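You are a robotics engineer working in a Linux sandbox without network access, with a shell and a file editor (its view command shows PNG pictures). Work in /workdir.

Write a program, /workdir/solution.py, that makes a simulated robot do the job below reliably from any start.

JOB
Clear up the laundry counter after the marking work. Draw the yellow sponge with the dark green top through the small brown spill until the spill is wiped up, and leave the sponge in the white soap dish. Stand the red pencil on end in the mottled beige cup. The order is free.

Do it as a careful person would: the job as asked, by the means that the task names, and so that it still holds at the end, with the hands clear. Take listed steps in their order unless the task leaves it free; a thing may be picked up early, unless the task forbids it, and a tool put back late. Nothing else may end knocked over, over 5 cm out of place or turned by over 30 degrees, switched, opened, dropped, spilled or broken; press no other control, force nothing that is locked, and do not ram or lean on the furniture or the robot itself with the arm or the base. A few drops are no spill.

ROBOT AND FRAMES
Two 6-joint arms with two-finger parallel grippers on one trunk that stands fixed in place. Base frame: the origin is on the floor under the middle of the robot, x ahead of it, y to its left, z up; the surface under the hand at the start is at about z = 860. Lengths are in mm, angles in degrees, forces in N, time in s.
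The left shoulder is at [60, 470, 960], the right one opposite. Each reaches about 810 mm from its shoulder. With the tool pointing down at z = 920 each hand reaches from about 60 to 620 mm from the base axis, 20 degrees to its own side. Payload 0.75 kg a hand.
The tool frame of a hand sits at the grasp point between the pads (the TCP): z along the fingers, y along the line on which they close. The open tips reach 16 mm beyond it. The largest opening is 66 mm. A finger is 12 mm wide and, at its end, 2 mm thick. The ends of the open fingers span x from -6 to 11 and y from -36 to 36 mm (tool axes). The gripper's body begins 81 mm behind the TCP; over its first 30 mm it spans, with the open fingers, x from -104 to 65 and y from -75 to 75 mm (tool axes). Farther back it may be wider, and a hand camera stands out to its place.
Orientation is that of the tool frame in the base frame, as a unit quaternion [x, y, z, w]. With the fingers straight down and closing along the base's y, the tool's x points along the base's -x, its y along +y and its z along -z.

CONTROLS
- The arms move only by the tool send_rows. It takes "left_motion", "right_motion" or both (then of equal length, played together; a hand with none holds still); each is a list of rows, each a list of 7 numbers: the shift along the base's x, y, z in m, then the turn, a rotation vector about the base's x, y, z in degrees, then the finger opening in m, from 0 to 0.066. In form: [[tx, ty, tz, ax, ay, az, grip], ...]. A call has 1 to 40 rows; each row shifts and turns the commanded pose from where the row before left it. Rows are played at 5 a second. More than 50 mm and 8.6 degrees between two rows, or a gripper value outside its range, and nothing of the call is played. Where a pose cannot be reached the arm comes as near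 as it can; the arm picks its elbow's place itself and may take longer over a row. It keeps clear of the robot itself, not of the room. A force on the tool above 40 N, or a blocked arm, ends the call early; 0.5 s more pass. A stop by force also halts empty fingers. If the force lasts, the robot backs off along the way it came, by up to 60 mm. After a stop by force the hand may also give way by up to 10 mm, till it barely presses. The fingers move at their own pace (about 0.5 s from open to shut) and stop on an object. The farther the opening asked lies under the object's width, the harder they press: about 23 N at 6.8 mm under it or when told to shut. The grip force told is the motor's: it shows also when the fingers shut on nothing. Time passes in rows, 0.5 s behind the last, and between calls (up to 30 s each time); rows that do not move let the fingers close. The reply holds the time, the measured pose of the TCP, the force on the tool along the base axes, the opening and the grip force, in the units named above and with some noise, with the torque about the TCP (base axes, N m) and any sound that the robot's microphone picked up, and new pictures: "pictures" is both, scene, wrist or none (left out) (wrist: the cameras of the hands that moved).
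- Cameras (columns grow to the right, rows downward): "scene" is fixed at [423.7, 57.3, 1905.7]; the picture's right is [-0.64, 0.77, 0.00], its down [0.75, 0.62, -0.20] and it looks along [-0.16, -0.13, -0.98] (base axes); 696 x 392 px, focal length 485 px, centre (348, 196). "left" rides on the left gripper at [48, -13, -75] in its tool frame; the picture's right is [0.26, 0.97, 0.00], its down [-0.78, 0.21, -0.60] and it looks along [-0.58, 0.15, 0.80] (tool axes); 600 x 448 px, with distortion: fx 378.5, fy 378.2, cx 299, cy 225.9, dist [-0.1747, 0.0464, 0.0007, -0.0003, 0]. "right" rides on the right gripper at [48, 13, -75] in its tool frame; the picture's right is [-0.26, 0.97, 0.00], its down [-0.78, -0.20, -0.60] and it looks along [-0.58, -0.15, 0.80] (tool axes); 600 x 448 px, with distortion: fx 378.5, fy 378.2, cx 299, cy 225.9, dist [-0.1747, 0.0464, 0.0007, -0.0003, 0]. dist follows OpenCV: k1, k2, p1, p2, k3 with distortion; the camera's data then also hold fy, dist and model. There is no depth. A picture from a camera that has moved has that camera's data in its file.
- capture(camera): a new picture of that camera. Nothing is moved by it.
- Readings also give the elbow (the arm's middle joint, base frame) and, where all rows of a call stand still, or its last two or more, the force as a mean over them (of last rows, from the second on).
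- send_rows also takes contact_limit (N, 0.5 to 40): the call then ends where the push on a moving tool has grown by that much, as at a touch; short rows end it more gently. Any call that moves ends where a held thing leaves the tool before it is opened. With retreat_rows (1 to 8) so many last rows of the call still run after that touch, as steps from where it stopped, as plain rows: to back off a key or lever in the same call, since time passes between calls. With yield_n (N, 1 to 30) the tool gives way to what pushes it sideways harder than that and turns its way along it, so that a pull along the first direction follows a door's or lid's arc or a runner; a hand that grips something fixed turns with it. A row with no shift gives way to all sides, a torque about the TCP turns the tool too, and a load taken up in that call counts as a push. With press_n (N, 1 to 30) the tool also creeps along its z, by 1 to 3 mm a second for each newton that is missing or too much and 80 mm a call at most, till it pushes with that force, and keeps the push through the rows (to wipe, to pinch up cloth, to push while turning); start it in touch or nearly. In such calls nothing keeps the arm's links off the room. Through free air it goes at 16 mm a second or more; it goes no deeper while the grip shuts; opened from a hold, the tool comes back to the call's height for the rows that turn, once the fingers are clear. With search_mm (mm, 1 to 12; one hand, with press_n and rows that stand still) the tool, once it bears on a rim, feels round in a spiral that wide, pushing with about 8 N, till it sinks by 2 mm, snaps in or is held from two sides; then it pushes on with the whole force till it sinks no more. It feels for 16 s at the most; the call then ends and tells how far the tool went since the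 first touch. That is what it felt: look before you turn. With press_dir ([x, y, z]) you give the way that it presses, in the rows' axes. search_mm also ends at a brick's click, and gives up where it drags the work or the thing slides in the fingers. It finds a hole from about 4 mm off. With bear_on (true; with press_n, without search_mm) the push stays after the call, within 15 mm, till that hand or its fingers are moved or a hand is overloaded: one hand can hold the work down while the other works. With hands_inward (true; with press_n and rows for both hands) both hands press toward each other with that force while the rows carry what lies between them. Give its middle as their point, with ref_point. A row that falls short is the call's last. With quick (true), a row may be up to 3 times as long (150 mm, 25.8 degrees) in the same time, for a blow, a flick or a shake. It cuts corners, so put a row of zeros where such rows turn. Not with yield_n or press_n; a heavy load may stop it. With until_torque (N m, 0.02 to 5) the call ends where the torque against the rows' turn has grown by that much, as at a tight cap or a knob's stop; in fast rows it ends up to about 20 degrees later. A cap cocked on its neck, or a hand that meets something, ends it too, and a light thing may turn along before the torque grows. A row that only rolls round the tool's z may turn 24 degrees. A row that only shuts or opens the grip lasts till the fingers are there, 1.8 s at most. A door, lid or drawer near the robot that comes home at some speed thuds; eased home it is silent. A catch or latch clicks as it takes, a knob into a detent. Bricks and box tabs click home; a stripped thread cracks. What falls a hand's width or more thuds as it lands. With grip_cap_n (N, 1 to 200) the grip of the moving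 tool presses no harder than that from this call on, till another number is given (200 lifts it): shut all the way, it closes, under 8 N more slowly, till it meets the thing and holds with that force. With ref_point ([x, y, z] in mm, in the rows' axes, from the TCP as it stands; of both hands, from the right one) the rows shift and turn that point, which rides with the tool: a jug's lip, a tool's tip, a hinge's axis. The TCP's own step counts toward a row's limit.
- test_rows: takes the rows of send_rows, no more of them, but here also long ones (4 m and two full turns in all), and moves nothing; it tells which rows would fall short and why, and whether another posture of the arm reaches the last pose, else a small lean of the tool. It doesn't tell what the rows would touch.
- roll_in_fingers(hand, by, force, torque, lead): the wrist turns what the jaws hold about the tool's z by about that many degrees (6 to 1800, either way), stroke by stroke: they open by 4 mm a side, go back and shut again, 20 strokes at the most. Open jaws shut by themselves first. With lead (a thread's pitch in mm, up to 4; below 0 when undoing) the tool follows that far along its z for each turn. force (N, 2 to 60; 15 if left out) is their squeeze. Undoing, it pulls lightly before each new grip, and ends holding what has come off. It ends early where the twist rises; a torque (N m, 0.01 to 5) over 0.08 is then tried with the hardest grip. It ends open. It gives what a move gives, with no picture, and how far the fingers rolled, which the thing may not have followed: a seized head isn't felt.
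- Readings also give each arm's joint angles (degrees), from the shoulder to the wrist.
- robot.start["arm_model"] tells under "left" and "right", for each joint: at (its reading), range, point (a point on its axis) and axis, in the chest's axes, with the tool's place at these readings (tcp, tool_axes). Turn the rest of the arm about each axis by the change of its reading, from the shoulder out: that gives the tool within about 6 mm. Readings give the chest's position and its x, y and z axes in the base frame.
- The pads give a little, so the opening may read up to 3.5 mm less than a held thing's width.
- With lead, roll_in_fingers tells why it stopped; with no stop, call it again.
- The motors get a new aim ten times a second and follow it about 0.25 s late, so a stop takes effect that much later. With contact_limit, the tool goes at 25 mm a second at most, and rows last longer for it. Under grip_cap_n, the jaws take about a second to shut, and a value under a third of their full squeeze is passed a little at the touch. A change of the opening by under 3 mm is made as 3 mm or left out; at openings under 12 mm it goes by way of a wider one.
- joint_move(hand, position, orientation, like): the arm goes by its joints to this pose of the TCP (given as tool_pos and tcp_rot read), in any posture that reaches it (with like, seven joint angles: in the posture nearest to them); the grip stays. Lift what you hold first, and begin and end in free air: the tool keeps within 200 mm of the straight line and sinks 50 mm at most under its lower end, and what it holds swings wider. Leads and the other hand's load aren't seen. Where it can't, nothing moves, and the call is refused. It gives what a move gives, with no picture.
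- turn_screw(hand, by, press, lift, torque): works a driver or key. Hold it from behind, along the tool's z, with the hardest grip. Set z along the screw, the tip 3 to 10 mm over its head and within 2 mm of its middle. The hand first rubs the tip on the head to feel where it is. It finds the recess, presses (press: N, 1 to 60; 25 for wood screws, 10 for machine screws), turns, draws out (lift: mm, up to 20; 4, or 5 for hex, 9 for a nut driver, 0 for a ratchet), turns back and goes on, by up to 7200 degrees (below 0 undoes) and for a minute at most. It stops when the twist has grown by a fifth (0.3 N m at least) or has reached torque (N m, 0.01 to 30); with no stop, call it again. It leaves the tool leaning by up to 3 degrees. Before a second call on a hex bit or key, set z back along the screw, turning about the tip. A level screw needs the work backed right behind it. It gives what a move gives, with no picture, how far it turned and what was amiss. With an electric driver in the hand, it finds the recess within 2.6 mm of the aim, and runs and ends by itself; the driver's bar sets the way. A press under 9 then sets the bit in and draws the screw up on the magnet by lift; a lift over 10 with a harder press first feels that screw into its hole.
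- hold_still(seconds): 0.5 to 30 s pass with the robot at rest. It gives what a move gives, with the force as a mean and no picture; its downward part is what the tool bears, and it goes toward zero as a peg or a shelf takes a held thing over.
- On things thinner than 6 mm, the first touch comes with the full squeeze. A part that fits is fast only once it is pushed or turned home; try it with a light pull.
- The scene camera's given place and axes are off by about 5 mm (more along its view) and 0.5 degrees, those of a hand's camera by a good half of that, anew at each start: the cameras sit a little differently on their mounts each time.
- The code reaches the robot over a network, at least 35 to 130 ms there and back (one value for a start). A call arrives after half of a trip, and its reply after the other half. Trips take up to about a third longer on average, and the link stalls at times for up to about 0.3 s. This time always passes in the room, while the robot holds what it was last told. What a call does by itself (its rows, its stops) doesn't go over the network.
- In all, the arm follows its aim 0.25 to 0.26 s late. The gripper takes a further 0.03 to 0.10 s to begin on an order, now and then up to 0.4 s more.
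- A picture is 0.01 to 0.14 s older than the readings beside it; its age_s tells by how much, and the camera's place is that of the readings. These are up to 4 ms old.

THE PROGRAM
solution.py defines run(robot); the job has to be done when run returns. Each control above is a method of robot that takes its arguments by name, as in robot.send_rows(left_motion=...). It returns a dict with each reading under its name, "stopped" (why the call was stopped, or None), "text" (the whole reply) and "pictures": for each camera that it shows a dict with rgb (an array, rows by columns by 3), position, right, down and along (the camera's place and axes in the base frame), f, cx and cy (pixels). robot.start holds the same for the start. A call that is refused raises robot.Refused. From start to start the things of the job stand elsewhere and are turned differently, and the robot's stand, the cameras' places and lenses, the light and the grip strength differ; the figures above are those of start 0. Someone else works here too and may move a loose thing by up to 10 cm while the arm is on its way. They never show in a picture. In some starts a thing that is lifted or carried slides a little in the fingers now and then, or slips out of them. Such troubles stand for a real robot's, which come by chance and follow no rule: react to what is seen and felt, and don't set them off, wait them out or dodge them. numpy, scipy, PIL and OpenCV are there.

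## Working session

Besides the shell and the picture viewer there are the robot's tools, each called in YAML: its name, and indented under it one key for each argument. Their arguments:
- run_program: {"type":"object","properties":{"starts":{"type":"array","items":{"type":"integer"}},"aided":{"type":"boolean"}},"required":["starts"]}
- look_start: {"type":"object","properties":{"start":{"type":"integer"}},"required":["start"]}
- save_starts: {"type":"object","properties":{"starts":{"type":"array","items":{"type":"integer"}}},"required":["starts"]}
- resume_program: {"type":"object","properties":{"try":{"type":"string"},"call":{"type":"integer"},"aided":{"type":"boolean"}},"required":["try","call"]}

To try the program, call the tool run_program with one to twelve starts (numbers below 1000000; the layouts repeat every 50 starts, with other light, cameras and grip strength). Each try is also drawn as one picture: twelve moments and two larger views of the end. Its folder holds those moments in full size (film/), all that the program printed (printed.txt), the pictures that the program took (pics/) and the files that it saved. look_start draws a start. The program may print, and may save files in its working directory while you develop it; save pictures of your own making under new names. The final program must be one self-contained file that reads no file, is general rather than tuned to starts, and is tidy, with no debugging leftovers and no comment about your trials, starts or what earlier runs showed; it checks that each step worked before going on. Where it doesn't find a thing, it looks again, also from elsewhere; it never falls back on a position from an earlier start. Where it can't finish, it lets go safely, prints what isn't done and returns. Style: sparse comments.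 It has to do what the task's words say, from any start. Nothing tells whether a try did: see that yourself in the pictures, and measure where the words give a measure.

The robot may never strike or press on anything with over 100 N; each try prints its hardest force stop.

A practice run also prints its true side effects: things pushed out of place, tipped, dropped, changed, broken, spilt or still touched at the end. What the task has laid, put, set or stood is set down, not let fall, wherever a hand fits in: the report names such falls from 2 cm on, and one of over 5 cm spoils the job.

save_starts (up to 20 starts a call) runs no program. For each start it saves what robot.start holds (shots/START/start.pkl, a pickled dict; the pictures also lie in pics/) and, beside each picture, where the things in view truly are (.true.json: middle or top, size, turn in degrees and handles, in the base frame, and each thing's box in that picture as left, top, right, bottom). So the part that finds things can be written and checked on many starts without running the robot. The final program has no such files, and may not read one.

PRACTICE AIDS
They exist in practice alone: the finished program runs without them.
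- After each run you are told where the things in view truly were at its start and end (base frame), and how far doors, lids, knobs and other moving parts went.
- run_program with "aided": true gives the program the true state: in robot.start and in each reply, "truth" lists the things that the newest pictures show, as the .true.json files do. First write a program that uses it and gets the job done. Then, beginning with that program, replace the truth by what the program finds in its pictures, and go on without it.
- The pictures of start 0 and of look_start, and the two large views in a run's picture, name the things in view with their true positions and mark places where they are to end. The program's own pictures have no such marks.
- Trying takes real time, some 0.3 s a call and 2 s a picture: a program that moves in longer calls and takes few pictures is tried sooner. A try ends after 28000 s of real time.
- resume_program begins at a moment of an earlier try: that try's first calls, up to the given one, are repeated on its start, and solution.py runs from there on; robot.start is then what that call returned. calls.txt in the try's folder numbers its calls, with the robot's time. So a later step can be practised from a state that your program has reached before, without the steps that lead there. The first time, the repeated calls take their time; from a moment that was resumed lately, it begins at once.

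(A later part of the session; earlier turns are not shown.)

```bash
cd /workdir && cat src/c_find.py src/d_hand.py
```

```text
CELL = 2.0
CORNER = np.array([200.0, -500.0])
GRID = CORNER + CELL * np.dstack(np.mgrid[:290, :510])

SPONGE = (47.5, 32.5, 7.0)  # half length, half width, corner radius
SPONGE_TOP = TABLE + 32
DISH = (55.0, 40.0, 20.0)
DISH_TOP = TABLE + 16
PENCIL_HALF, PAINT_HALF, PENCIL_RADIUS = 65.0, 51.0, 4.5
CUP_RADIUS, CUP_TOP, CUP_FLOOR = 35.5, TABLE + 90, TABLE + 7


class Thing:
    def __init__(self, xy, yaw=0.0, score=1.0):
        self.xy, self.yaw, self.score = np.array(xy[:2], float), float(yaw), float(score)

    def local(self, xy):
        return (np.asarray(xy)[..., :2] - self.xy) @ turn([0, 0, self.yaw])[:2, :2]


def box_distance(local, shape):
    """Signed distance from a rounded rectangle."""
    over = np.abs(local) - np.array(shape[:2]) + shape[2]
    return np.linalg.norm(np.maximum(over, 0), axis=-1) + np.minimum(over.max(-1), 0) - shape[2]


def green(tone):
    return ramp(tone[..., 0], -0.3, -0.8) * ramp(tone[..., 1], -0.25, 0.0)


def grey(tone):
    return ramp(tone[..., 1], -0.05, -0.19) * ramp(np.abs(tone[..., 0] + 0.12), 0.26, 0.16)


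def white(tone):
    return grey(tone) * ramp(tone[..., 2], -1.2, -0.6)


def red(tone):
    return ramp(tone[..., 0] - 0.55 * np.maximum(tone[..., 1], 0), 0.2, 0.55)


def brown(tone):
    return ramp(tone[..., 1], 0.25, 0.6) * ramp(tone[..., 0], 0.12, 0.3) * (1 - red(tone))


def wooden(tone):
    """Bare counter, in light or in shadow."""
    shade = np.clip(-tone[..., 2], 0, 1.2)
    return (ramp(np.abs(tone[..., 0] - 0.06 * shade), 0.2, 0.12)
            * ramp(np.abs(tone[..., 1] - 0.07 * shade - 0.03), 0.24, 0.15)
            * ramp(tone[..., 2], -2.2, -1.7))


def from_above(view, score, z):
    """score and the seen area, resampled onto the counter's grid at height z."""
    uv = view.project(np.dstack([GRID, np.full(GRID.shape[:2], z)]))
    seen = np.float32(sample(view.free, uv) > 0.99)
    return sample(np.float32(score), uv) * seen, seen


def best_box(view, score, z, shape, inner, outer, allowed, step=6):
    """The best place for a rounded rectangle with score in the band inner and none in outer."""
    score, seen = from_above(view, score, z)
    reach = int((np.hypot(*shape[:2]) + outer[1]) / CELL) + 1
    offsets = CELL * np.dstack(np.mgrid[-reach:reach + 1, -reach:reach + 1])
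    best = Thing((0, 0), 0, -1)
    for yaw in range(0, 180, step):
        distance = box_distance(Thing((0, 0), yaw).local(offsets), shape)
        means = []
        for (low, high), least in ((inner, 0.8), (outer, 0.3)):
            kernel = np.float32((distance > low) & (distance <= high))
            total, share = (cv2.filter2D(image, -1, kernel / kernel.sum(), borderType=cv2.BORDER_CONSTANT)
                            for image in (score, seen))
            means.append(total / np.maximum(share, least))
        fit = (means[0] - 1.3 * means[1]) * allowed
        cell = np.unravel_index(np.argmax(fit), fit.shape)
        if fit[cell] > best.score:
            best = Thing(GRID[cell], yaw, fit[cell])
    return best


def region(near=None, radius=160.0):
    inside = (GRID[..., 0] > 240) & (GRID[..., 0] < 730) & (np.abs(GRID[..., 1]) < 470)
    return inside if near is None else inside & (np.linalg.norm(GRID - near, axis=2) < radius)


def find_sponge(view, allowed):
    allowed = allowed & (GRID[..., 1] < 330)
    found = best_box(view, green(view.tone), SPONGE_TOP, SPONGE, (-99, -2), (4, 12), allowed)
    return found if found.score > 0.55 else None


def find_dish(view, allowed):
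    found = best_box(view, white(view.tone), DISH_TOP - 4, DISH, (-99, -2), (4, 12), allowed)
    return found if found.score > 0.55 else None


def find_pencil(view, allowed):
    score = red(view.tone)
    shape = (PAINT_HALF, 3.0, 0.0)
    found = best_box(view, score, TABLE + PENCIL_RADIUS, shape, (-99, 0), (6, 12), allowed, 4)
    if found.score < 0.35:
        return None
    weight = from_above(view, score, TABLE + PENCIL_RADIUS)[0]
    weight *= box_distance(found.local(GRID), (PAINT_HALF + 15, 10.0, 0.0)) < 0
    points, weight = GRID[weight > 0.3], weight[weight > 0.3]
    middle = np.average(points, 0, weight)
    axis = np.linalg.eigh(np.cov(points.T, aweights=weight))[1][:, 1]
    ends = np.percentile((points - middle) @ axis, [1, 99])
    return Thing(middle + axis * ends.mean(), heading(axis), found.score)


def ring(radius, count=48):
    angles = np.linspace(0, 2 * np.pi, count, endpoint=False)
    return radius * np.c_[np.cos(angles), np.sin(angles)]


def cup_outline(view, xy, rot=None, pos=None):
    """Points on the cup's silhouette, and points just outside them."""
    eye = view.pos if pos is None else pos
    normals = ring(1.0)
    facing = normals @ (eye[:2] - xy) > CUP_RADIUS
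    z = np.where(facing, TABLE + 2, CUP_TOP)
    radius = np.where(facing, CUP_RADIUS - 1.5, CUP_RADIUS)[:, None]
    return [view.project(np.c_[xy + normals * (radius + out), z], rot, pos) for out in (0, 1)]


def find_cup(view, allowed):
    """A pale ring at the rim's height, round a darker inside, on a grey body that stands on wood."""
    light, seen = from_above(view, view.tone[..., 2], CUP_TOP)
    pale = from_above(view, white(view.tone), CUP_TOP)[0]
    votes = np.zeros_like(light)
    for normal in ring(1.0, 32):
        def shifted(image, radius):
            shift = np.float32([[1, 0, -normal[1] * radius / CELL], [0, 1, -normal[0] * radius / CELL]])
            return cv2.warpAffine(image, shift, image.shape[::-1])
        rim = np.maximum(shifted(light, CUP_RADIUS - 1), shifted(light, CUP_RADIUS - 3))
        rise = ramp(rim - shifted(light, CUP_RADIUS - 8), 0.0, 0.2) * shifted(seen, CUP_RADIUS - 8)
        votes += rise * shifted(pale, CUP_RADIUS - 2) / 32
    votes *= allowed
    peaks = np.argwhere((votes == ndimage.maximum_filter(votes, 9)) & (votes > 0.2))
    best, body, wood = None, np.float32(1 - wooden(view.tone)), np.float32(wooden(view.tone))
    for cell in sorted(map(tuple, peaks), key=lambda c: -votes[c])[:12]:
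        near = tuple(slice(max(c - 2, 0), c + 3) for c in cell)
        weight = np.maximum(votes[near] - 0.7 * votes[cell], 0).ravel()
        xy = np.average(GRID[near].reshape(-1, 2), 0, weight)
        edge, outside = cup_outline(view, xy)
        filled = sample(body, (edge - 5 * (outside - edge))[None]).mean()
        alone = sample(wood, (edge + 7 * (outside - edge))[None]).mean()
        score = votes[cell] * (0.4 + 0.6 * filled) * (0.4 + 0.6 * alone)
        if score > 0.3 and (best is None or score > best.score):
            best = Thing(xy, 0, score)
    return best


def find_spill(view, allowed, least=250.0):
    """The grid points of the largest brown patch that lies on wood, or None."""
    wet = (from_above(view, brown(view.tone), TABLE)[0] > 0.5) & allowed
    wood = from_above(view, wooden(view.tone), TABLE)[0]
    labels, count = ndimage.label(ndimage.binary_opening(wet))
    best = None
    for label in range(1, count + 1):
        patch = labels == label
        area = patch.sum() * CELL ** 2
        if least < area < 12000 and (best is None or patch.sum() > len(best)):
            around = ndimage.binary_dilation(patch, iterations=5) & ~ndimage.binary_dilation(patch, iterations=2)
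            if wood[around].mean() > 0.65:
                best = GRID[patch]
    return best


WRIST = 200.0
SOFTNESS = np.array([0.3, 0.4, 0.15, 1.5, 0.6, 0.0])  # degrees per N m, for each joint
FRICTION = np.array([[-0.4, -3.3, -2.1, -0.1, -0.3, 0], [0.4, 1.8, 1.6, 0.1, 0.3, 0]])  # N m
FRICTION_PER_MM = np.array([[0, -0.006, 0, 0, 0, 0], [0, 0.002, 0, 0, 0, 0]])


class Trouble(Exception):
    """A step did not go as planned."""


def finger_outline(view, rot, pos):
    """Points on the silhouette of the open fingertips in a hand's picture, and points just outside."""
    front, back, outer = np.array([[8.1, 33, TIP], [-1.6, 33, TIP], [8.1, 35.4, TIP]])
    edges = ((outer + [5.9, 11.5, -28], outer), (front, back), (back, back + [-10.1, 2.8, -28]))
    steps = np.linspace(0.1, 0.9, 12)[:, None]
    points, outside = [], []
    for side in (1, -1):
        for start, end in edges:
            uv = view.project((start + (end - start) * steps) * [1, side, 1], rot, pos)
            along = (uv[-1] - uv[0]) / np.linalg.norm(uv[-1] - uv[0])
            points.append(uv)
            outside.append(uv + side * np.array([-along[1], along[0]]))
    return np.vstack(points), np.vstack(outside)


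def block(xs, ys, zs):
    """Points that fill a box."""
    axes = [np.linspace(low, high, int((high - low) / 28) + 2) for low, high in (xs, ys, zs)]
    return np.stack(np.meshgrid(*axes), -1).reshape(-1, 3)


BODY = np.vstack([block((-28, 28), (-76, 76), (-108, -81)), block((38, 66), (-26, 26), (-98, -68)),
                  block((-120, -40), (-26, 26), (-140, -90)), block((-45, 45), (-45, 45), (-245, -130))])


def hull(pos, rot, opening, load=()):
    """Points all over the gripper and what it holds."""
    finger = np.array([(x, opening / 2 + y, z) for xs, ys, z in (
        ((-2, 8), (0, 3), TIP), ((-12, 14), (0, 14), -12), ((-28, 28), (0, 27), -42)) for x in xs for y in ys])
    return pos + np.vstack([BODY, finger, finger * [1, -1, 1], *load]) @ rot.T


class Hand:
    def __init__(self, robot, side, readings):
        self.robot, self.side, self.readings = robot, side, readings
        self.kin = Kinematics(robot.start["arm_model"][side], np.array(robot.start["chest position"]))
        self.shoulder = self.kin.points[1]
        self.grip, self.load = OPEN, []
        self.tilt, self.lift = np.eye(3), 0.0  # how the hand truly lies against its readings
        camera = View(robot.start["pictures"][side])
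        self.eye_rot, self.eye_pos = self.rot.T @ camera.rot, (camera.pos - self.pos) @ self.rot

    def read(self, name):
        return np.array(self.readings[f"{self.side}_{name}"], float)

    @property
    def pos(self):
        return self.read("tool_pos") + self.lift * UP

    @property
    def rot(self):
        return self.tilt @ Rotation.from_quat(self.read("tcp_rot")).as_matrix()

    def solve(self, pos, rot, joints):
        return self.kin.inverse(pos - self.lift * UP, self.tilt.T @ rot, joints)

    @property
    def joints(self):
        rough = self.read("joint angles")[self.kin.used]
        fine = self.solve(self.pos, self.rot, rough)
        return rough if fine is None else fine

    @property
    def width(self):
        return float(self.read("gripper_width"))

    @property
    def holds(self):
        return self.read("gripper_force") > 1.5 and self.width > 3

    def outward(self, pos):
        return heading(np.asarray(pos)[:2] - self.shoulder[:2])

    def posture(self, pos, rot):
        """The elbow-up joint angles for a pose, or None."""
        wrist = pos - WRIST * rot[:, 2]
        if np.linalg.norm(wrist - self.shoulder) > 597:
            return None
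        swing = self.outward(wrist) * self.kin.axes[0, 2]
        roll = wrap(self.outward(wrist) - yaw_pitch(rot)[0]) * self.kin.axes[0, 2]
        return self.solve(pos, rot, [swing, 10, 80, 0, 60, roll])

    def reaches(self, pos, rot):
        joints = self.posture(pos, rot)
        return self.kin.margin(joints) > 2 and joints[4] > 12

    def lean_to_reach(self, pos, rot, pivot, most=40):
        """The least outward lean about pivot that brings a pose within reach, and that pose; or None."""
        for lean in range(0, most + 1, 4):
            swing = turn(-lean * toward(self.outward(pivot) + 90))
            pose = pivot + swing @ (pos - pivot), swing @ rot
            if self.reaches(*pose):
                return lean, pose
        return None

    def above(self, pos, rot, rise):
        found = self.lean_to_reach(pos + rise * UP, rot, pos + rise * UP)
        if not found:
            raise Trouble("a place is out of reach")
        return found[1]

    def sweep(self, postures):
        """Poses on the way through postures, with the joints turning evenly."""
        poses = []
        for start, end in zip([self.joints] + postures, postures):
            speeds = [self.kin.forward(joints)[2] @ (end - start) for joints in np.linspace(start, end, 5)]
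            count = max(max(np.linalg.norm(s[:3]) / 30, np.linalg.norm(s[3:]) / 6, 1) for s in speeds)
            for joints in np.linspace(start, end, int(np.ceil(count)) + 1)[1:]:
                pos, rot, _ = self.kin.forward(joints)
                poses.append((pos + self.lift * UP, self.tilt @ rot))
        return poses

    def line(self, stops, step):
        """Poses on the straight way through stops."""
        poses = []
        for (pos, rot), (next_pos, next_rot) in zip([(self.pos, self.rot)] + stops, stops):
            spin = turn_of(next_rot @ rot.T)
            count = int(max(np.linalg.norm(next_pos - pos) / step, np.linalg.norm(spin) / 6)) + 1
            poses += [(pos + (next_pos - pos) * k, turn(spin * k) @ rot) for k in np.arange(1, count + 1) / count]
        return poses

    def strain(self):
        """How far each joint trails its command, and how far it does so when sliding back or forth."""
        tcp, rot, jacobian = self.kin.forward(self.joints)
        force, lever = self.read("ft_force"), WRIST * rot[:, 2]
        torque = np.degrees(jacobian[:3]).T @ force + jacobian[3:].T @ (
            1000 * self.read("wrist_torque") - np.cross(lever, force))
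        stretch = np.linalg.norm((tcp - lever - self.shoulder)[:2]) - 390
        return -torque / 1000 * SOFTNESS, *((FRICTION + stretch * FRICTION_PER_MM) * SOFTNESS)

    def rows_for(self, poses):
        """Rows through as many poses as one call takes, each joint led by its friction."""
        rows, joints, (lag, low, high) = [], self.joints, self.strain()
        pos, rot, _ = self.kin.forward(joints + lag)
        for count, pose in enumerate(poses, 1):
            last, joints = joints, self.solve(*pose, joints)
            if joints is None:
                raise Trouble("a pose is out of reach")
            step = joints - last
            edge = np.where(step > 0, np.maximum(lag, high), np.minimum(lag, low))
            lag = lag + (edge - lag) * np.minimum(np.abs(step) / 0.15, 1)
            next_pos, next_rot, _ = self.kin.forward(joints + lag)
            shift, spin = next_pos - pos, turn_of(next_rot @ rot.T)
            parts = int(max(np.linalg.norm(shift) / 48, np.linalg.norm(spin) / 8.3)) + 1
            rows += [[*(shift / 1000 / parts), *(spin / parts), self.grip / 1000]] * parts
            pos, rot = next_pos, next_rot
            if len(rows) > 34:
                break
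        return rows[:40], count

    def play(self, poses, **options):
        """Move through poses; the reason for an early stop, or None."""
        for _ in range(12):
            rows, count = self.rows_for(poses)
            stopped = self.send(rows, **options)
            if stopped and ("left the tool" not in stopped or self.load and not self.holds):
                return stopped
            if stopped:  # soft foam sets that stop off without leaving the fingers
                count = np.argmin([np.linalg.norm(pos - self.pos) + 3 * np.linalg.norm(turn_of(rot @ self.rot.T))
                                   for pos, rot in poses[:count]])
            poses = poses[count:]
            if not poses:
                return None
        return "the move did not come to its end"

    def send(self, rows, **options):
        reply = self.robot.send_rows(**{f"{self.side}_motion": np.array(rows, float).tolist()}, **options)
        self.readings.update(reply)
        return reply["stopped"]

    def rest(self, rows=1, **options):
        return self.send([[0, 0, 0, 0, 0, 0, self.grip / 1000]] * rows, **options)

    def go(self, pos, rot=None, step=30.0, **options):
        return self.play(self.line([(pos, self.rot if rot is None else rot)], step), **options)

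    def settle(self, pos, rot, tolerance=1.5, tries=6):
        """Work off what the joints' friction and sag leave of a move."""
        for _ in range(tries):
            if np.linalg.norm(pos - self.pos) < tolerance and np.linalg.norm(turn_of(rot @ self.rot.T)) < 1.5:
                break
            self.go(pos, rot)

    def set_grip(self, opening, rows=2, **options):
        self.grip = float(opening)
        return self.rest(rows, **options)

    def look(self):
        self.rest(pictures="wrist")
        view = View(self.readings["pictures"][self.side], self.rot @ self.eye_rot, self.pos + self.rot @ self.eye_pos)
        view.tool_pos, view.tool_rot = self.pos, self.rot
        view.free = self.past_fingers(view)
        return view

    def adopt(self, sighting):
        self.tilt, self.lift = turn(sighting.tilt) @ self.tilt, self.lift + sighting.lift

    def past_fingers(self, view):
        free = np.full(view.rgb.shape[:2], 255, np.uint8)
        blade = [(8.1, 0, TIP), (-1.6, 0, TIP), (8.1, 2.4, TIP), (19, 24, -36), (19, 0, -36), (-21, 0, -36)]
        root = [(x, y, z) for x in (-28, 28) for y in (0, 27) for z in (-38, -50)]
        for side in (1, -1):
            for corners in (np.array(blade), np.array(root)):
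                points = np.vstack([corners * k + corner * (1 - k) for corner in corners for k in (0.25, 0.5, 1)])
                uv = view.project((points + [0, self.width / 2, 0]) * [1, side, 1], self.eye_rot, self.eye_pos)
                cv2.fillConvexPoly(free, cv2.convexHull(np.int32(uv)), 0)
        return np.float32(cv2.erode(free, np.ones((9, 9))) > 0)

    def hide(self, view):
        """Mark what this arm covers in another camera's picture."""
        wrist, elbow = self.pos - WRIST * self.rot[:, 2], self.read("elbow")
        cube = block((-45, 45), (-45, 45), (-45, 45))
        parts = (hull(self.pos, self.rot, self.width, self.load), np.vstack([wrist + cube, elbow + cube]),
                 np.vstack([elbow + cube, self.shoulder + cube]))
        for points in parts:
            cv2.fillConvexPoly(view.free, cv2.convexHull(np.int32(view.project(points))), 0)

    def calibrate(self, views):
        """Find where the camera sits from the open fingertips, the only dark thing common to all views."""
        view = views[0]
        dark = ramp(np.max([v.rgb.max(2) for v in views], 0).astype(np.float32), 170, 30)
        soft = cv2.GaussianBlur(dark, (0, 0), 2)

        def contrast(pos):
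            uv, outside = finger_outline(view, self.eye_rot, pos)
            normals = 4 * (outside - uv)
            return (sample(soft, (uv - normals)[None]) - sample(soft, (uv + normals)[None])).mean()

        shifts = np.arange(-9, 9.1, 1.5)
        rough = max((self.eye_pos + self.eye_rot @ [a, b, 0] for a in shifts for b in shifts), key=contrast)
        x, share, _ = fit_outline(
            lambda x: finger_outline(view, self.eye_rot @ turn(x[3:]), rough + x[:3]),
            [4, 4, 4, 0.3, 0.3, 0.3], [(dark, reach) for reach in (10, 5, 3)], np.ones_like(dark))
        if share > 0.6:
            self.eye_pos, self.eye_rot = rough + x[:3], self.eye_rot @ turn(x[3:])
        return share > 0.6
```

```bash
cd /workdir && cat src/e_fit.py src/f_counter.py src/g_sponge.py exp/dbg.py exp/e7.py lib.py tr.py v.py a5.py d1.py
```

```text
def box_rim(shape, spacing=3.0):
    """Points round a rounded rectangle, and their outward normals."""
    points, normals = [], []
    inner = np.array(shape[:2]) - shape[2]
    for k, corner in enumerate(([1, 1], [-1, 1], [-1, -1], [1, -1])):
        for angle in np.arange(90 * k + 15, 90 * k + 90, 30):
            normals.append(toward(angle)[:2])
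            points.append(inner * corner + shape[2] * normals[-1])
        normal, along = toward(90 * k + 90)[:2], toward(90 * k + 180)[:2]
        for step in np.arange(spacing / 2, 2 * inner[k % 2], spacing):
            normals.append(normal)
            points.append(inner * corner + shape[2] * normal + step * along)
    return np.array(points), np.array(normals)


class Sighting(Thing):
    """A thing as fitted in a hand's picture, with the hand's own tilt and height error there."""

    def __init__(self, xy, yaw, score, tilt, lift):
        super().__init__(xy, yaw, score)
        self.tilt, self.lift = tilt, lift


def fit_box(view, guess, shape, top, skirt, score, fine=None):
    """Fit a level box whose colour reaches skirt below its top; the hand's pose is corrected with it."""
    points, normals = box_rim(shape)
    facing = ((guess.local(view.pos) - points) * normals).sum(1) > 0
    z = np.where(facing, top - skirt, top)

    def outline(x):
        fix, spin = turn([x[3], x[4], 0]), turn([0, 0, guess.yaw + x[2]])[:2, :2]
        camera = fix @ view.rot, view.tool_pos + fix @ (view.pos - view.tool_pos) + UP * x[5]
        return [view.project(np.c_[guess.xy + x[:2] + (points + out * normals) @ spin.T, z], *camera)
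                for out in (0.0, 0.5)]

    stages = [(score, reach) for reach in (30, 20, 12, 6)] + [(score if fine is None else fine, 3)] * 2
    x, share, count = fit_outline(outline, [30, 30, 10, 2, 2, 5], stages, view.free)
    view.dbg = outline(x)[0]
    if share < 0.6 or count < 25:
        return None
    return Sighting(guess.xy + x[:2], guess.yaw + x[2], share, [x[3], x[4], 0], x[5])


def fit_sponge(view, guess, top=SPONGE_TOP):
    return fit_box(view, guess, SPONGE, top, 7.0, green(view.tone))


def fit_dish(view, guess):
    return fit_box(view, guess, DISH, DISH_TOP - 1.5, 1.5, grey(view.tone), view.rgb[..., 2] / 100)


FINDERS = {"sponge": find_sponge, "dish": find_dish, "pencil": find_pencil, "cup": find_cup}
SOLIDS = {"sponge": (SPONGE, SPONGE_TOP), "dish": (DISH, DISH_TOP), "cup": ((CUP_RADIUS,) * 3, CUP_TOP),
          "pencil": ((PENCIL_HALF, PENCIL_RADIUS, 0.0), TABLE + 2 * PENCIL_RADIUS)}
CLUTTER_TOP = TABLE + 130


class Counter:
    """What lies where, and how the hands get about between it."""

    def __init__(self, robot):
        self.robot, readings = robot, dict(robot.start)
        self.left, self.right = (Hand(robot, side, readings) for side in ("left", "right"))
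        self.things, self.shift = {}, np.zeros(3)
        self.clutter, self.front = np.full(GRID.shape[:2], 999.0), CORNER[0]

    def home(self, hand):
        return at(hand.shoulder[:2] + [170, 0], 1130), attitude(0)

    def get_ready(self):
        for hand in (self.left, self.right):
            views = [View(self.robot.start["pictures"][hand.side])]
            pos, rot = self.home(hand)
            for stop in ((hand.pos + pos) / 2 + [40, 0, 0], pos):
                hand.go(stop, rot)
                views.append(hand.look())
            hand.calibrate(views)

    def picture(self):
        view = View(self.robot.capture(camera="scene")["pictures"]["scene"])
        view.pos += self.shift
        self.left.hide(view)
        self.right.hide(view)
        return view

    def survey(self):
        """Note the things of the job, and treat all else that stands on the counter as tall."""
        view = self.picture()
        self.things = {name: finder(view, region()) for name, finder in FINDERS.items()}
        wood, seen = from_above(view, wooden(view.tone), TABLE)
        middle = np.abs(GRID[0, :, 1]) < 330
        self.front = GRID[np.argmax(wood[:, middle].mean(1) > 0.55), 0, 0]
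        flat = from_above(view, np.maximum(brown(view.tone), ramp(view.tone[..., 0], -0.2, -0.4)
                                           * ramp(view.tone[..., 1], -0.1, 0.1)), TABLE)[0]
        other = (wood + flat < 0.5) & (seen > 0) & (GRID[..., 0] > self.front + 20)
        for name, thing in self.things.items():
            if thing:
                shape, top = SOLIDS[name]
                for z in (TABLE, top):
                    spots = view.pos[:2] + (GRID - view.pos[:2]) * (view.pos[2] - z) / (view.pos[2] - TABLE)
                    other &= box_distance(thing.local(spots), shape) > 8
        other = ndimage.binary_opening(other, iterations=6)
        self.clutter = CELL * ndimage.distance_transform_edt(~other)
        return view

    def gap(self, points, skip=()):
        """The least distance of points from the things on the counter."""
        cells = np.clip(np.int32((points[:, :2] - CORNER) / CELL), 0, np.array(GRID.shape[:2]) - 1)
        gaps = [np.maximum(self.clutter[tuple(cells.T)], points[:, 2] - CLUTTER_TOP)]
        for name, thing in self.things.items():
            if thing and name not in skip:
                shape, top = SOLIDS[name]
                gaps.append(np.maximum(box_distance(thing.local(points), shape), points[:, 2] - top))
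        return float(np.min(gaps))

    def travel(self, hand, pos, rot, skip=()):
        """Take a hand to a pose by the lowest way that is clear."""
        def room(pose):
            points = hull(*pose, hand.grip, hand.load)
            return min(self.gap(points, skip), points[:, 2].min() - TABLE)

        goal = hand.posture(pos, rot)
        if goal is None:
            raise Trouble("a place is out of reach")
        enough, ways = min(25, room((hand.pos, hand.rot)) - 3, room((pos, rot)) - 3), []
        for rise in (0, 30, 60, 100, 150):
            z = min(hand.pos[2], pos[2]) + rise
            stops = [hand.lean_to_reach(at(p, z), r, at(p, z)) for p, r in ((hand.pos, hand.rot), (pos, rot)) if p[2] < z]
            way = hand.sweep([hand.posture(*stop[1]) for stop in stops if stop] + [goal])
            ways.append((min(map(room, way)), way))
            if ways[-1][0] >= enough:
                break
        if hand.play(max(ways, key=lambda w: w[0])[1]):
            raise Trouble("the arm was stopped on its way")

    def park(self, hand):
        self.travel(hand, *self.home(hand))


SQUEEZE = 46.0
GRIP_DEPTH = 6.0  # of the TCP under the sponge's top


class SpongeJob:
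    def __init__(self, counter):
        self.counter, self.hand = counter, counter.right
        self.held_pos = self.held_rot = None

    def sight(self, name, guess, yaw, pitch, back):
        """Look at the sponge or the dish from about where the hand will work on it."""
        hand, rot = self.hand, attitude(yaw, pitch)
        target = at(guess.xy, SPONGE_TOP)
        found = hand.lean_to_reach(target - back * (rot[:, 2] + 0.25 * toward(yaw)), rot, target)
        if not found:
            raise Trouble(f"the {name} is out of reach")
        self.counter.travel(hand, *found[1])
        view = hand.look()
        fit = fit_sponge if name == "sponge" else fit_dish
        rough = FINDERS[name](view, region(guess.xy))
        sighting = (rough and fit(view, rough)) or fit(view, guess)
        if not sighting:
            raise Trouble(f"the {name} is not where it was")
        hand.adopt(sighting)
        self.counter.things[name] = sighting
        return sighting

    def entry(self, sponge, yaw, pitch, side):
        """The fingers open no wider than the sponge: one goes down first and pushes it, then the other follows."""
        tip, poses = np.array([8.0, side * OPEN / 2, TIP]), []
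        stages = [(9, -14, 18), (9, 9, 18), (4, 9, 18), (0, 9, 18), (-4, 9, 18)]
        stages += [(-4 - 8 * k, 9 + 3 * k, 18 * (1 - k)) for k in np.linspace(0, 1, 9)[1:]]
        stages += [(-12, depth, 0) for depth in (15, 19, 23)]
        for out, depth, roll in stages:
            rot = turn(-side * roll * toward(yaw)) @ attitude(yaw, pitch)
            place = at(sponge.xy, SPONGE_TOP - depth) + side * (OPEN / 2 + out) * toward(yaw + 90)
            poses.append((place - rot @ tip, rot))
        return poses

    def entry_cost(self, sponge, yaw, pitch, side):
        poses = self.entry(sponge, yaw, pitch, side)
        poses = [poses[k] for k in (0, 1, 4, -1)]
        if not all(self.hand.reaches(*pose) for pose in poses):
            return np.inf
        gap = min(self.counter.gap(hull(*pose, OPEN), ("sponge",)) for pose in poses)
        pushed = sponge.xy - side * 12 * toward(yaw + 90)[:2]
        return (2 * max(0, 20 - gap) + 0.1 * abs(wrap(yaw - self.hand.outward(sponge.xy)))
                + 0.5 * max(0, self.counter.front + 50 - pushed[0]))

    def dish_pose(self, dish, held_pos, held_rot):
        """The cost and the pose for setting the held sponge into the dish."""
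        best = (np.inf, None)
        middle = at(dish.xy, SPONGE_TOP + 4)
        for yaw in (dish.yaw, dish.yaw + 180):
            rot = turn([0, 0, yaw]) @ held_rot.T
            found = self.hand.lean_to_reach(middle - rot @ held_pos, rot, middle - 16 * UP, 28)
            if found:
                lean, (pos, rot) = found
                pos = pos + UP * 30 * np.sin(np.radians(lean))
                gap = self.counter.gap(hull(pos, rot, OPEN), ("sponge", "dish"))
                cost = lean + 2 * max(0, 20 - gap) + 0.03 * abs(wrap(yaw - self.hand.outward(dish.xy)))
                best = min(best, (cost, (pos, rot)), key=lambda b: b[0])
        return best

    def choose_grasp(self, sponge, dish, spill):
        options = []
        for pitch in (40, 32, 24, 12):
            rot = attitude(0, pitch)
            later = self.dish_pose(dish, rot.T @ [0, 0, GRIP_DEPTH], rot.T)[0] + 0.1 * abs(pitch - 32)
            if spill is not None:
                middle = at(spill.mean(0), SPONGE_TOP - GRIP_DEPTH)
                found = self.hand.lean_to_reach(middle, attitude(self.hand.outward(middle), pitch), middle)
                later += 2 * found[0] if found else 99
            options += [(min(later, 200) + self.entry_cost(sponge, yaw, pitch, side), yaw, pitch, side)
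                        for yaw in (sponge.yaw, sponge.yaw + 180) for side in (1, -1)]
        cost, *grasp = min(options)
        return grasp if np.isfinite(cost) else None

    def take(self, sponge, dish, spill):
        hand = self.hand
        yaw, pitch, side = self.choose_grasp(sponge, dish, spill)
        for back in (110, 55):
            sponge = self.sight("sponge", sponge, yaw, pitch, back)
            yaw += wrap(sponge.yaw - yaw, 180)
        poses = self.entry(sponge, yaw, pitch, side)
        for pose in poses[:2]:
            hand.go(*pose, step=10)
            hand.settle(*pose, tolerance=2)
        hand.play(poses[2:])
        hand.settle(*poses[-1], tolerance=2, tries=2)
        hand.set_grip(SQUEEZE, 3)
        top = at(sponge.xy, SPONGE_TOP) - side * 12 * toward(yaw + 90)
        self.held_pos = (top - hand.pos) @ hand.rot * [1, 0, 1]
        self.held_rot = attitude(0, yaw_pitch(hand.rot)[1]).T
        hand.load = [self.held_pos + block((-48, 48), (-33, 33), (-32, 0)) @ self.held_rot.T]
        hand.go(*hand.above(hand.pos, hand.rot, 30))

    def strokes(self, spill):
        """The poses at both ends of a stroke across the spill, with the sponge flat on the counter."""
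        best, hand = (np.inf, None), self.hand
        for swing in (0, 15, -15, 30, -30, 45, -45):
            yaw = hand.outward(spill.mean(0)) + swing
            local = Thing(spill.mean(0), yaw).local(spill)
            low, high = local.min(0), local.max(0)
            short = np.clip(36 - (high[0] - low[0]) / 2, 0, 12)
            middle = at(spill.mean(0), SPONGE_TOP) + toward(yaw) * ((low[0] + high[0]) / 2 - short)
            rot = turn([0, 0, yaw]) @ self.held_rot.T
            cost, ends = 0.1 * abs(swing), []
            for side, edge in ((-1, low[1]), (1, high[1])):
                choices = []
                for beyond in (36, 25, 12, 0, -12):
                    top = middle + toward(yaw + 90) * (edge + side * beyond)
                    found = hand.lean_to_reach(top - rot @ self.held_pos, rot, top - 32 * UP, 16)
                    if found:
                        gap = self.counter.gap(hull(*found[1], SQUEEZE, hand.load), ("sponge",))
                        choices.append((0.3 * (36 - beyond) + 2 * max(0, 14 - gap) + 2 * found[0], found[1]))
                price, pose = min(choices, key=lambda c: c[0], default=(np.inf, None))
                cost, ends = cost + price, ends + [pose]
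            best = min(best, (cost, ends), key=lambda b: b[0])
        if best[1] is None:
            raise Trouble("the spill is out of reach")
        return best[1]

    def wipe(self, spill, press):
        hand = self.hand
        start, end = self.strokes(spill)
        self.counter.travel(hand, *hand.above(*start, 25), ("sponge",))
        hand.settle(*hand.above(*start, 10), tolerance=2.5)
        low = [(pos - press * UP, rot) for pos, rot in (start, end, start)]
        hand.play(hand.line(low + [hand.above(*start, 28)], 12))

    def let_go(self):
        """Open, then free one finger after the other, since the sponge fills the whole opening."""
        hand = self.hand
        hand.set_grip(OPEN, 3)
        hand.load = []
        hand.go(hand.pos - 45 * hand.rot[:, 2], step=6)


import pickle
np.set_printoptions(precision=1,suppress=True,linewidth=200)
LOG=[]
def keep(tag,v,**extra):
    LOG.append((tag,{**{k:x for k,x in v.__dict__.items() if k!='tone'},**extra}))
def truth(rd,name): return [t for t in rd.get('truth',[]) if t['name']==name]
def tr_sponge(rd):
    t=truth(rd,'sponge')
    return t and (np.int32(t[0]['centre']).tolist(),[int(c[2]) for c in t[0]['corners']],t[0]['top_z'],round(heading(np.subtract(*t[0]['corners'][:2]))%90))
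def show(tag,h): print(tag,'t',h.readings['clock'],h.pos.round(1),np.round(yaw_pitch(h.rot),1),'F',h.read('ft_force'),'w',h.width,h.read('gripper_force'),flush=True)
class Spy:
    def __init__(s,r): s.r=r; s.start=r.start; s.Refused=r.Refused; s.calls=[]
    def __getattr__(s,n):
        f=getattr(s.r,n)
        def g(**k):
            o=f(**k); s.calls.append((n,k,{a:b for a,b in o.items() if a!='pictures'}))
            odd=[(a,o[a]) for a in o if 'reach' in a or 'clear' in a or 'short' in a]
            if odd or o.get('stopped'): print('   !!',len(s.calls),odd,o.get('stopped'))
            return o
        return g
    def save(s): pickle.dump(({a:b for a,b in s.start.items() if a!='pictures'},s.calls),open('calls.pkl','wb')); pickle.dump(LOG,open('log.pkl','wb'))
_look=Hand.look
def _l(self):
    self.last=_look(self); return self.last
Hand.look=_l


def run(robot):
    robot=Spy(robot)
    try:
        C=Counter(robot); C.get_ready(); v=C.survey(); keep('scene',v,clutter=C.clutter); J=SpongeJob(C); R=C.right
        def lk(tag):
            w=R.look(); keep(tag,w,truth=R.readings.get('truth'),held=(J.held_pos,J.held_rot),eye=(R.eye_pos,R.eye_rot)); print(tag,R.pos,R.width,R.read('gripper_force'),tr_sponge(R.readings)); return w
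        spill=find_spill(v,region()); sp,dish=C.things['sponge'],C.things['dish']
        yaw,pitch,side=J.choose_grasp(sp,dish,spill); print('grasp',yaw,pitch,side,C.front)
        rot=attitude(0,pitch); pose=J.dish_pose(dish,rot.T@[0,0,GRIP_DEPTH],rot.T)[1]
        old=dish
        for back in (200,160,120,85):
            try: dish=J.sight('dish',dish,yaw_pitch(pose[1])[0],pitch,back)
            except Trouble as t: print(t)
            keep('dish',R.last,truth=R.readings['truth'])
            print('  dish',dish.xy,round(dish.yaw,1),round(dish.score,2),turn_of(R.tilt),round(R.lift,1),[(t['centre'],t['yaw']) for t in truth(R.readings,'soap dish')])
        fix=R.tilt,R.lift; d=dish.xy-old.xy; spill=spill+d
        J.take(sp,dish,spill); print('  at sponge',turn_of(R.tilt),round(R.lift,1)); lk('held')
        for press in (9,9):
            J.wipe(spill,press); lk('wiped')
            pos,rot=J.dish_pose(dish,J.held_pos,J.held_rot)[1]
            C.travel(R,*R.above(pos,rot,32),('sponge',)); keep('scene',C.picture())
        print('  lift',R.lift); R.tilt=fix[0]
        pos,rot=J.dish_pose(dish,J.held_pos,J.held_rot)[1]
        R.settle(*R.above(pos,rot,20)); lk('over')
        R.go(pos,rot,step=5); R.settle(pos,rot,tries=2); lk('down')
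        
        J.let_go(); 
        R.go(R.pos-50*R.rot[:,2]-20*toward(yaw_pitch(R.rot)[0])); lk('back')
        C.park(R); keep('scene',C.picture())
    finally: robot.save()
import glob,pickle,json,sys
exec(''.join(open(f).read() for f in sorted(glob.glob('/workdir/src/[a-w]_*.py'))))
from montage import montage
np.set_printoptions(precision=1,suppress=True,linewidth=200)
def loadpic(path):
    d=json.load(open(path.replace('.png','.json'))); d['rgb']=cv2.imread(path)[...,::-1].copy(); return d
def views(run):
    out=[]
    for tag,d in pickle.load(open(glob.glob(f'/workdir/runs/{run}*/log.pkl')[0],'rb')):
        v=View.__new__(View); v.__dict__.update(d); v.tone=tones(v.rgb); v.tag=tag; out.append(v)
    return out
import json,pickle,numpy as np,os
def load(s):
    d=pickle.load(open(f'/workdir/shots/{s}/start.pkl','rb'))
    T={}
    for c in ('scene','left','right'):
        for t in json.load(open(f'/workdir/shots/{s}/pics/000_{c}.true.json'))['things']:
            T.setdefault(t['name'],t)
    return d,T
STARTS=sorted(int(s) for s in os.listdir('/workdir/shots'))
if __name__=='__main__':
  for s in STARTS:
    d,T=load(s)
    o=f"{s:2d} "
    sp=T.get('sponge')
    if sp:
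        c=np.array(sp['corners']); e=c[1]-c[0]; e2=c[2]-c[1]
        o+=f"sp {sp['centre']} {np.linalg.norm(e):.0f}x{np.linalg.norm(e2):.0f} y{np.degrees(np.arctan2(e[1],e[0]))%180:.0f} t{sp['top_z']} | "
    for n in ('soap dish','eye pencil','brush cup'):
        t=T.get(n)
        o+= f"{n[:4]} {[int(x) for x in t['centre']]} {[int(x) for x in t['size']]} y{t['yaw']:.0f} | " if t else 'none | '
    u=T.get('ultrasonic cleaner')
    if u: o+=f"us {u['centre']} {u['yaw']}"
    print(o)
  for s in STARTS:
    d,T=load(s); p=d['pictures']['scene']
    print(s,d['left_tool_pos'],d['right_tool_pos'],d['chest position'],p['position'],p['along'],p['f'],p['rgb'].shape, d['pictures']['left']['f'], d['arm_model']['left']['point'][1], set(T)-{'sponge','soap dish','eye pencil','brush cup','ultrasonic cleaner','ultrasonic cleaner lid','ultrasonic cleaner start button'})
from lib import *
run=sys.argv[1]; log=pickle.load(open(glob.glob(f'runs/{run}*/log.pkl')[0],'rb'))
sel=eval(sys.argv[4]) if len(sys.argv)>4 else range(len(log))
ims=[];L=[]
for k in sel:
    tag,d=log[k]; im=d['rgb'][...,::-1].copy()
    cs=cv2.findContours(np.uint8(d['free']<.5),cv2.RETR_LIST,cv2.CHAIN_APPROX_NONE)[0]; cv2.drawContours(im,cs,-1,(255,128,0),1)
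    for u in d.get('dbg',[]): cv2.circle(im,tuple(np.int32(u*16)),24,(255,0,255),-1,16,4)
    ims.append(im); L.append(f'{k} {tag}')
montage(ims,'tmp/m.png',int(sys.argv[2]),float(sys.argv[3]),L)
from lib import *
ims=[]
for run in sys.argv[1:]:
  st,calls=pickle.load(open(f'runs/{run}/calls.pkl','rb'))
  raws=[r for n,k,r in calls if k.get('pictures')]
  for v in views(run):
    if v.tag=='dish':
        r=min(raws,key=lambda r:np.linalg.norm(np.array(r['right_tool_pos'][:2])-v.tool_pos[:2]))
        lift0=v.tool_pos[2]-r['right_tool_pos'][2]; t0=turn_of(v.tool_rot@Rotation.from_quat(r['right_tcp_rot']).as_matrix().T)
        f=fit_dish(v,find_dish(v,region())); print(f.xy,round(f.yaw,1),round(f.score,2),t0+f.tilt,round(lift0+f.lift,1),[(t['centre'],t['yaw']) for t in v.truth if t['name']=='soap dish'])
        im=v.rgb[...,::-1].copy(); c=np.int32(v.dbg.mean(0)); x0=max(0,c[0]-130); 
        a=cv2.resize(im[0:220,x0:x0+260],None,fx=2,fy=2,interpolation=cv2.INTER_CUBIC)
        for u in v.dbg: cv2.circle(a,tuple(np.int32((u-[x0,0]+.25)*32)),16,(255,0,255),-1,16,4)
        ims.append(a)
cv2.imwrite('tmp/m.png',np.hstack(ims))
import sys,time
exec(''.join(open('/workdir/src/'+f).read() for f in('a_geom.py','b_view.py','c_find.py')))
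from tr import *
np.set_printoptions(precision=0,suppress=True,linewidth=200)
for s in STARTS:
    d,T=load(s); v=View(d['pictures']['scene']); o=f'{s:2d}'; t0=time.time()
    for f,n in((find_sponge,'sponge'),(find_dish,'soap dish'),(find_pencil,'eye pencil'),(find_cup,'brush cup')):
        r=f(v,region())
        o+=' | '+(f"{r.score:.2f} {r.xy[0]-T[n]['centre'][0]:4.0f}{r.xy[1]-T[n]['centre'][1]:4.0f}"+(f" y{wrap(r.yaw-T[n]['yaw'],90):3.0f}" if n in('soap dish','eye pencil') else '') if r else 'NONE')
    p=find_spill(v,region()); print(o,'|',None if p is None else (p.mean(0),len(p)*4,np.ptp(p,axis=0)),f'{time.time()-t0:.1f}s')
```

View /workdir/start0/pics/000_scene.png

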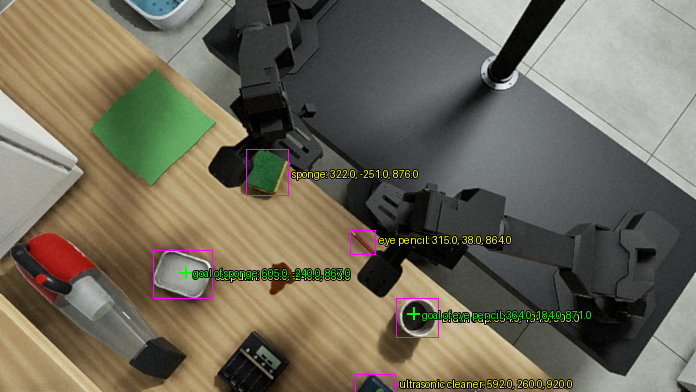

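```bash
cd /workdir && ls runs && python3 tr.py | head -40 && python3 a5.py 012 013; ls runs/013*
```

```text
003_start0
004_start3
005_start3
006_start3
006_start8
007_start3
008_start3
009_start5
010_start3
011_start3
011_start4
012_start3
012_start4
013_start24
013_start4
013_start7
 0 sp [322.0, -251.0, 876.0] 90x60 y21 t892.0 | soap [605, -240, 868] [110, 80, 16] y112 | eye  [315, 38, 864] [9, 130, 9] y175 | brus [364, 184, 905] [72, 70, 90] y58 | us [592.0, 260.0, 920.0] -90.0
 1 sp [396.0, -84.0, 876.0] 60x89 y72 t892.0 | soap [549, -108, 868] [110, 80, 16] y129 | eye  [455, 183, 864] [9, 130, 9] y-178 | brus [536, 174, 905] [72, 70, 90] y120 | 
 2 sp [364.0, -131.0, 876.0] 60x90 y7 t892.0 | soap [601, -198, 868] [110, 80, 16] y-21 | eye  [314, 135, 864] [9, 130, 9] y-14 | brus [404, 377, 905] [72, 70, 90] y159 | 
 3 sp [391.0, -100.0, 876.0] 60x90 y40 t892.0 | soap [529, -221, 868] [110, 80, 16] y-105 | eye  [490, 125, 864] [9, 130, 9] y-97 | brus [394, 211, 905] [72, 70, 90] y16 | 
 4 sp [373.0, -117.0, 876.0] 90x60 y71 t892.0 | soap [583, -133, 868] [110, 80, 16] y-62 | eye  [306, 59, 864] [9, 130, 9] y-161 | brus [329, 229, 905] [72, 70, 90] y91 | 
 5 sp [410.0, -4.0, 876.0] 89x60 y67 t892.0 | soap [548, -257, 868] [110, 80, 16] y157 | eye  [381, 158, 864] [9, 130, 9] y-113 | brus [565, 187, 905] [72, 70, 90] y49 | 
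 6 sp [374.0, -108.0, 876.0] 60x90 y50 t892.0 | soap [545, -167, 868] [110, 80, 16] y132 | eye  [554, 151, 864] [9, 130, 9] y170 | brus [410, 325, 905] [72, 70, 90] y-165 | us [592.0, 410.0, 920.0] -90.0
 7 sp [403.0, -36.0, 876.0] 60x89 y54 t892.0 | soap [633, -194, 868] [110, 80, 16] y170 | eye  [374, 239, 864] [9, 130, 9] y6 | brus [551, 186, 905] [72, 70, 90] y156 | 
 8 sp [511.0, -101.0, 876.0] 90x61 y73 t892.0 | soap [602, -253, 868] [110, 80, 16] y15 | eye  [434, 99, 864] [9, 130, 9] y88 | brus [380, 189, 905] [72, 70, 90] y35 | 
 9 sp [384.0, -139.0, 876.0] 89x60 y16 t892.0 | soap [604, -171, 868] [110, 80, 16] y60 | eye  [325, 64, 864] [9, 130, 9] y-4 | brus [334, 213, 905] [72, 70, 90] y112 | 
10 sp [449.0, -217.0, 876.0] 89x60 y41 t892.0 | soap [574, -246, 868] [110, 80, 16] y-76 | eye  [377, 57, 864] [9, 130, 9] y-163 | brus [428, 185, 905] [72, 70, 90] y113 | 
11 sp [523.0, -86.0, 876.0] 89x60 y10 t892.0 | soap [589, -214, 868] [110, 80, 16] y-24 | eye  [433, 217, 864] [9, 130, 9] y172 | brus [499, 197, 905] [72, 70, 90] y5 | 
12 sp [378.0, -141.0, 876.0] 62x91 y62 t892.0 | soap [595, -360, 868] [110, 80, 16] y-141 | eye  [353, 46, 864] [9, 130, 9] y22 | brus [367, 225, 905] [72, 70, 90] y-106 | 
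13 sp [342.0, -104.0, 876.0] 61x90 y73 t892.0 | soap [482, -234, 868] [110, 80, 16] y142 | eye  [343, 38, 864] [9, 130, 9] y-119 | brus [536, 199, 905] [72, 70, 90] y1 | 
14 sp [335.0, -81.0, 876.0] 90x60 y61 t892.0 | soap [464, -96, 868] [110, 80, 16] y-10 | eye  [344, 193, 864] [9, 130, 9] y-61 | brus [505, 179, 905] [72, 70, 90] y-130 | 
15 sp [309.0, -44.0, 876.0] 66x93 y7 t892.0 | soap [610, -244, 868] [110, 80, 16] y-95 | eye  [435, 128, 864] [9, 130, 9] y-125 | brus [329, 255, 905] [72, 70, 90] y-91 | 
16 sp [384.0, -56.0, 876.0] 59x90 y33 t892.0 | soap [573, -92, 868] [110, 80, 16] y155 | eye  [379, 67, 864] [9, 130, 9] y-107 | brus [446, 364, 905] [72, 70, 90] y-145 | 
17 sp [339.0, -193.0, 876.0] 90x60 y76 t892.0 | soap [544, -196, 868] [110, 80, 16] y-171 | eye  [353, 98, 864] [9, 130, 9] y135 | brus [512, 216, 905] [72, 70, 90] y40 | 
18 sp [348.0, -151.0, 876.0] 60x90 y69 t892.0 | soap [515, -280, 868] [110, 80, 16] y-125 | eye  [343, 79, 864] [9, 130, 9] y-60 | brus [478, 100, 905] [72, 70, 90] y-43 | 
19 sp [413.0, -89.0, 876.0] 60x89 y67 t892.0 | soap [557, -218, 868] [110, 80, 16] y16 | eye  [532, 156, 864] [9, 130, 9] y10 | brus [342, 279, 905] [72, 70, 90] y73 | 
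20 sp [328.0, -136.0, 876.0] 60x91 y11 t892.0 | soap [608, -174, 868] [110, 80, 16] y172 | eye  [324, 142, 864] [9, 130, 9] y15 | brus [421, 257, 905] [72, 70, 90] y-51 | 
21 sp [470.0, -88.0, 876.0] 60x90 y81 t892.0 | soap [458, -229, 868] [110, 80, 16] y12 | eye  [338, 115, 864] [9, 130, 9] y-3 | brus [382, 306, 905] [72, 70, 90] y96 | 
22 sp [325.0, -98.0, 876.0] 90x60 y19 t892.0 | soap [557, -127, 868] [110, 80, 16] y105 | eye  [376, 151, 864] [9, 130, 9] y-74 | brus [378, 280, 905] [72, 70, 90] y128 | us [592.0, 410.0, 920.0] -90.0
23 sp [404.0, -159.0, 876.0] 89x60 y27 t892.0 | soap [541, -176, 868] [110, 80, 16] y-92 | eye  [329, 156, 864] [9, 130, 9] y124 | brus [385, 288, 905] [72, 70, 90] y140 | 
24 sp [386.0, -20.0, 876.0] 89x59 y70 t892.0 | soap [667, -138, 868] [110, 80, 16] y-26 | eye  [404, 133, 864] [9, 130, 9] y148 | brus [410, 253, 905] [72, 70, 90] y-22 | 
25 sp [496.0, -44.0, 876.0] 62x91 y5 t892.0 | soap [596, -112, 868] [110, 80, 16] y-88 | eye  [364, 77, 864] [9, 130, 9] y-180 | brus [385, 263, 905] [72, 70, 90] y65 | us [592.0, 410.0, 920.0] -90.0
26 sp [530.0, -45.0, 876.0] 89x60 y16 t892.0 | soap [385, -175, 868] [110, 80, 16] y40 | eye  [317, 123, 864] [9, 130, 9] y-11 | brus [489, 262, 905] [72, 70, 90] y144 | us [592.0, 410.0, 920.0] -90.0
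27 sp [365.0, -173.0, 876.0] 90x61 y77 t892.0 | soap [525, -134, 868] [110, 80, 16] y7 | eye  [328, 94, 864] [9, 130, 9] y109 | brus [361, 279, 905] [72, 70, 90] y146 | 
28 sp [486.0, -155.0, 876.0] 61x91 y83 t892.0 | soap [643, -279, 868] [110, 80, 16] y77 | eye  [501, 163, 864] [9, 130, 9] y28 | brus [433, 276, 905] [72, 70, 90] y-94 | 
29 sp [360.0, -198.0, 876.0] 61x89 y36 t892.0 | soap [612, -156, 868] [110, 80, 16] y-84 | eye  [478, 127, 864] [9, 130, 9] y-95 | brus [449, 229, 905] [72, 70, 90] y-88 | 
30 sp [363.0, -90.0, 876.0] 90x60 y67 t892.0 | soap [469, -124, 868] [110, 80, 16] y-87 | eye  [355, 58, 864] [9, 130, 9] y28 | brus [341, 249, 905] [72, 70, 90] y2 | 
31 sp [423.0, -159.0, 876.0] 91x62 y11 t892.0 | soap [530, -310, 868] [110, 80, 16] y-90 | eye  [298, 82, 864] [9, 130, 9] y166 | brus [428, 163, 905] [72, 70, 90] y40 | 
32 sp [398.0, -135.0, 876.0] 59x90 y70 t892.0 | soap [553, -90, 868] [110, 80, 16] y179 | eye  [393, 96, 864] [9, 130, 9] y148 | brus [474, 281, 905] [72, 70, 90] y78 | 
33 sp [381.0, -217.0, 876.0] 90x60 y82 t892.0 | soap [602, -194, 868] [110, 80, 16] y-156 | eye  [367, 97, 864] [9, 130, 9] y-13 | brus [495, 81, 905] [72, 70, 90] y-117 | 
34 sp [361.0, -14.0, 876.0] 60x90 y38 t892.0 | soap [551, -65, 868] [110, 80, 16] y51 | eye  [335, 214, 864] [9, 130, 9] y1 | brus [424, 299, 905] [72, 70, 90] y-164 | us [592.0, 410.0, 920.0] -90.0
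35 sp [453.0, -164.0, 876.0] 90x62 y2 t892.0 | soap [585, -150, 868] [110, 80, 16] y-170 | eye  [438, 51, 864] [9, 130, 9] y-86 | brus [547, 127, 905] [72, 70, 90] y72 | 
36 sp [354.0, -45.0, 876.0] 89x59 y48 t892.0 | soap [436, -191, 868] [110, 80, 16] y-19 | eye  [310, 114, 864] [9, 130, 9] y22 | brus [397, 242, 905] [72, 70, 90] y62 | 
37 sp [480.0, -183.0, 876.0] 60x90 y11 t892.0 | soap [628, -129, 868] [110, 80, 16] y70 | eye  [384, 163, 864] [9, 130, 9] y4 | brus [498, 250, 905] [72, 70, 90] y-180 | 
38 sp [402.0, -189.0, 876.0] 59x90 y12 t892.0 | soap [556, -182, 868] [110, 80, 16] y-93 | eye  [342, 84, 864] [9, 130, 9] y-46 | brus [431, 220, 905] [72, 70, 90] y-143 | 
39 sp [479.0, -171.0, 876.0] 61x90 y81 t892.0 | soap [631, -268, 868] [110, 80, 16] y177 | eye  [430, 148, 864] [9, 130, 9] y-24 | brus [482, 276, 905] [72, 70, 90] y-138 | 
runs/013_start24:
calls.pkl
calls.txt
film
film.png
log.pkl
pics
printed.txt
solution.py

runs/013_start4:
calls.pkl
calls.txt
film
film.png
log.pkl
pics
printed.txt
solution.py

runs/013_start7:
calls.pkl
calls.txt
film
film.png
log.pkl
pics
printed.txt
solution.pyTraceback (most recent call last):
  File "/workdir/a5.py", line 4, in <module>
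    st,calls=pickle.load(open(f'runs/{run}/calls.pkl','rb'))
                         ~~~~^^^^^^^^^^^^^^^^^^^^^^^^^^^^^^
FileNotFoundError: [Errno 2] No such file or directory: 'runs/012/calls.pkl'
```

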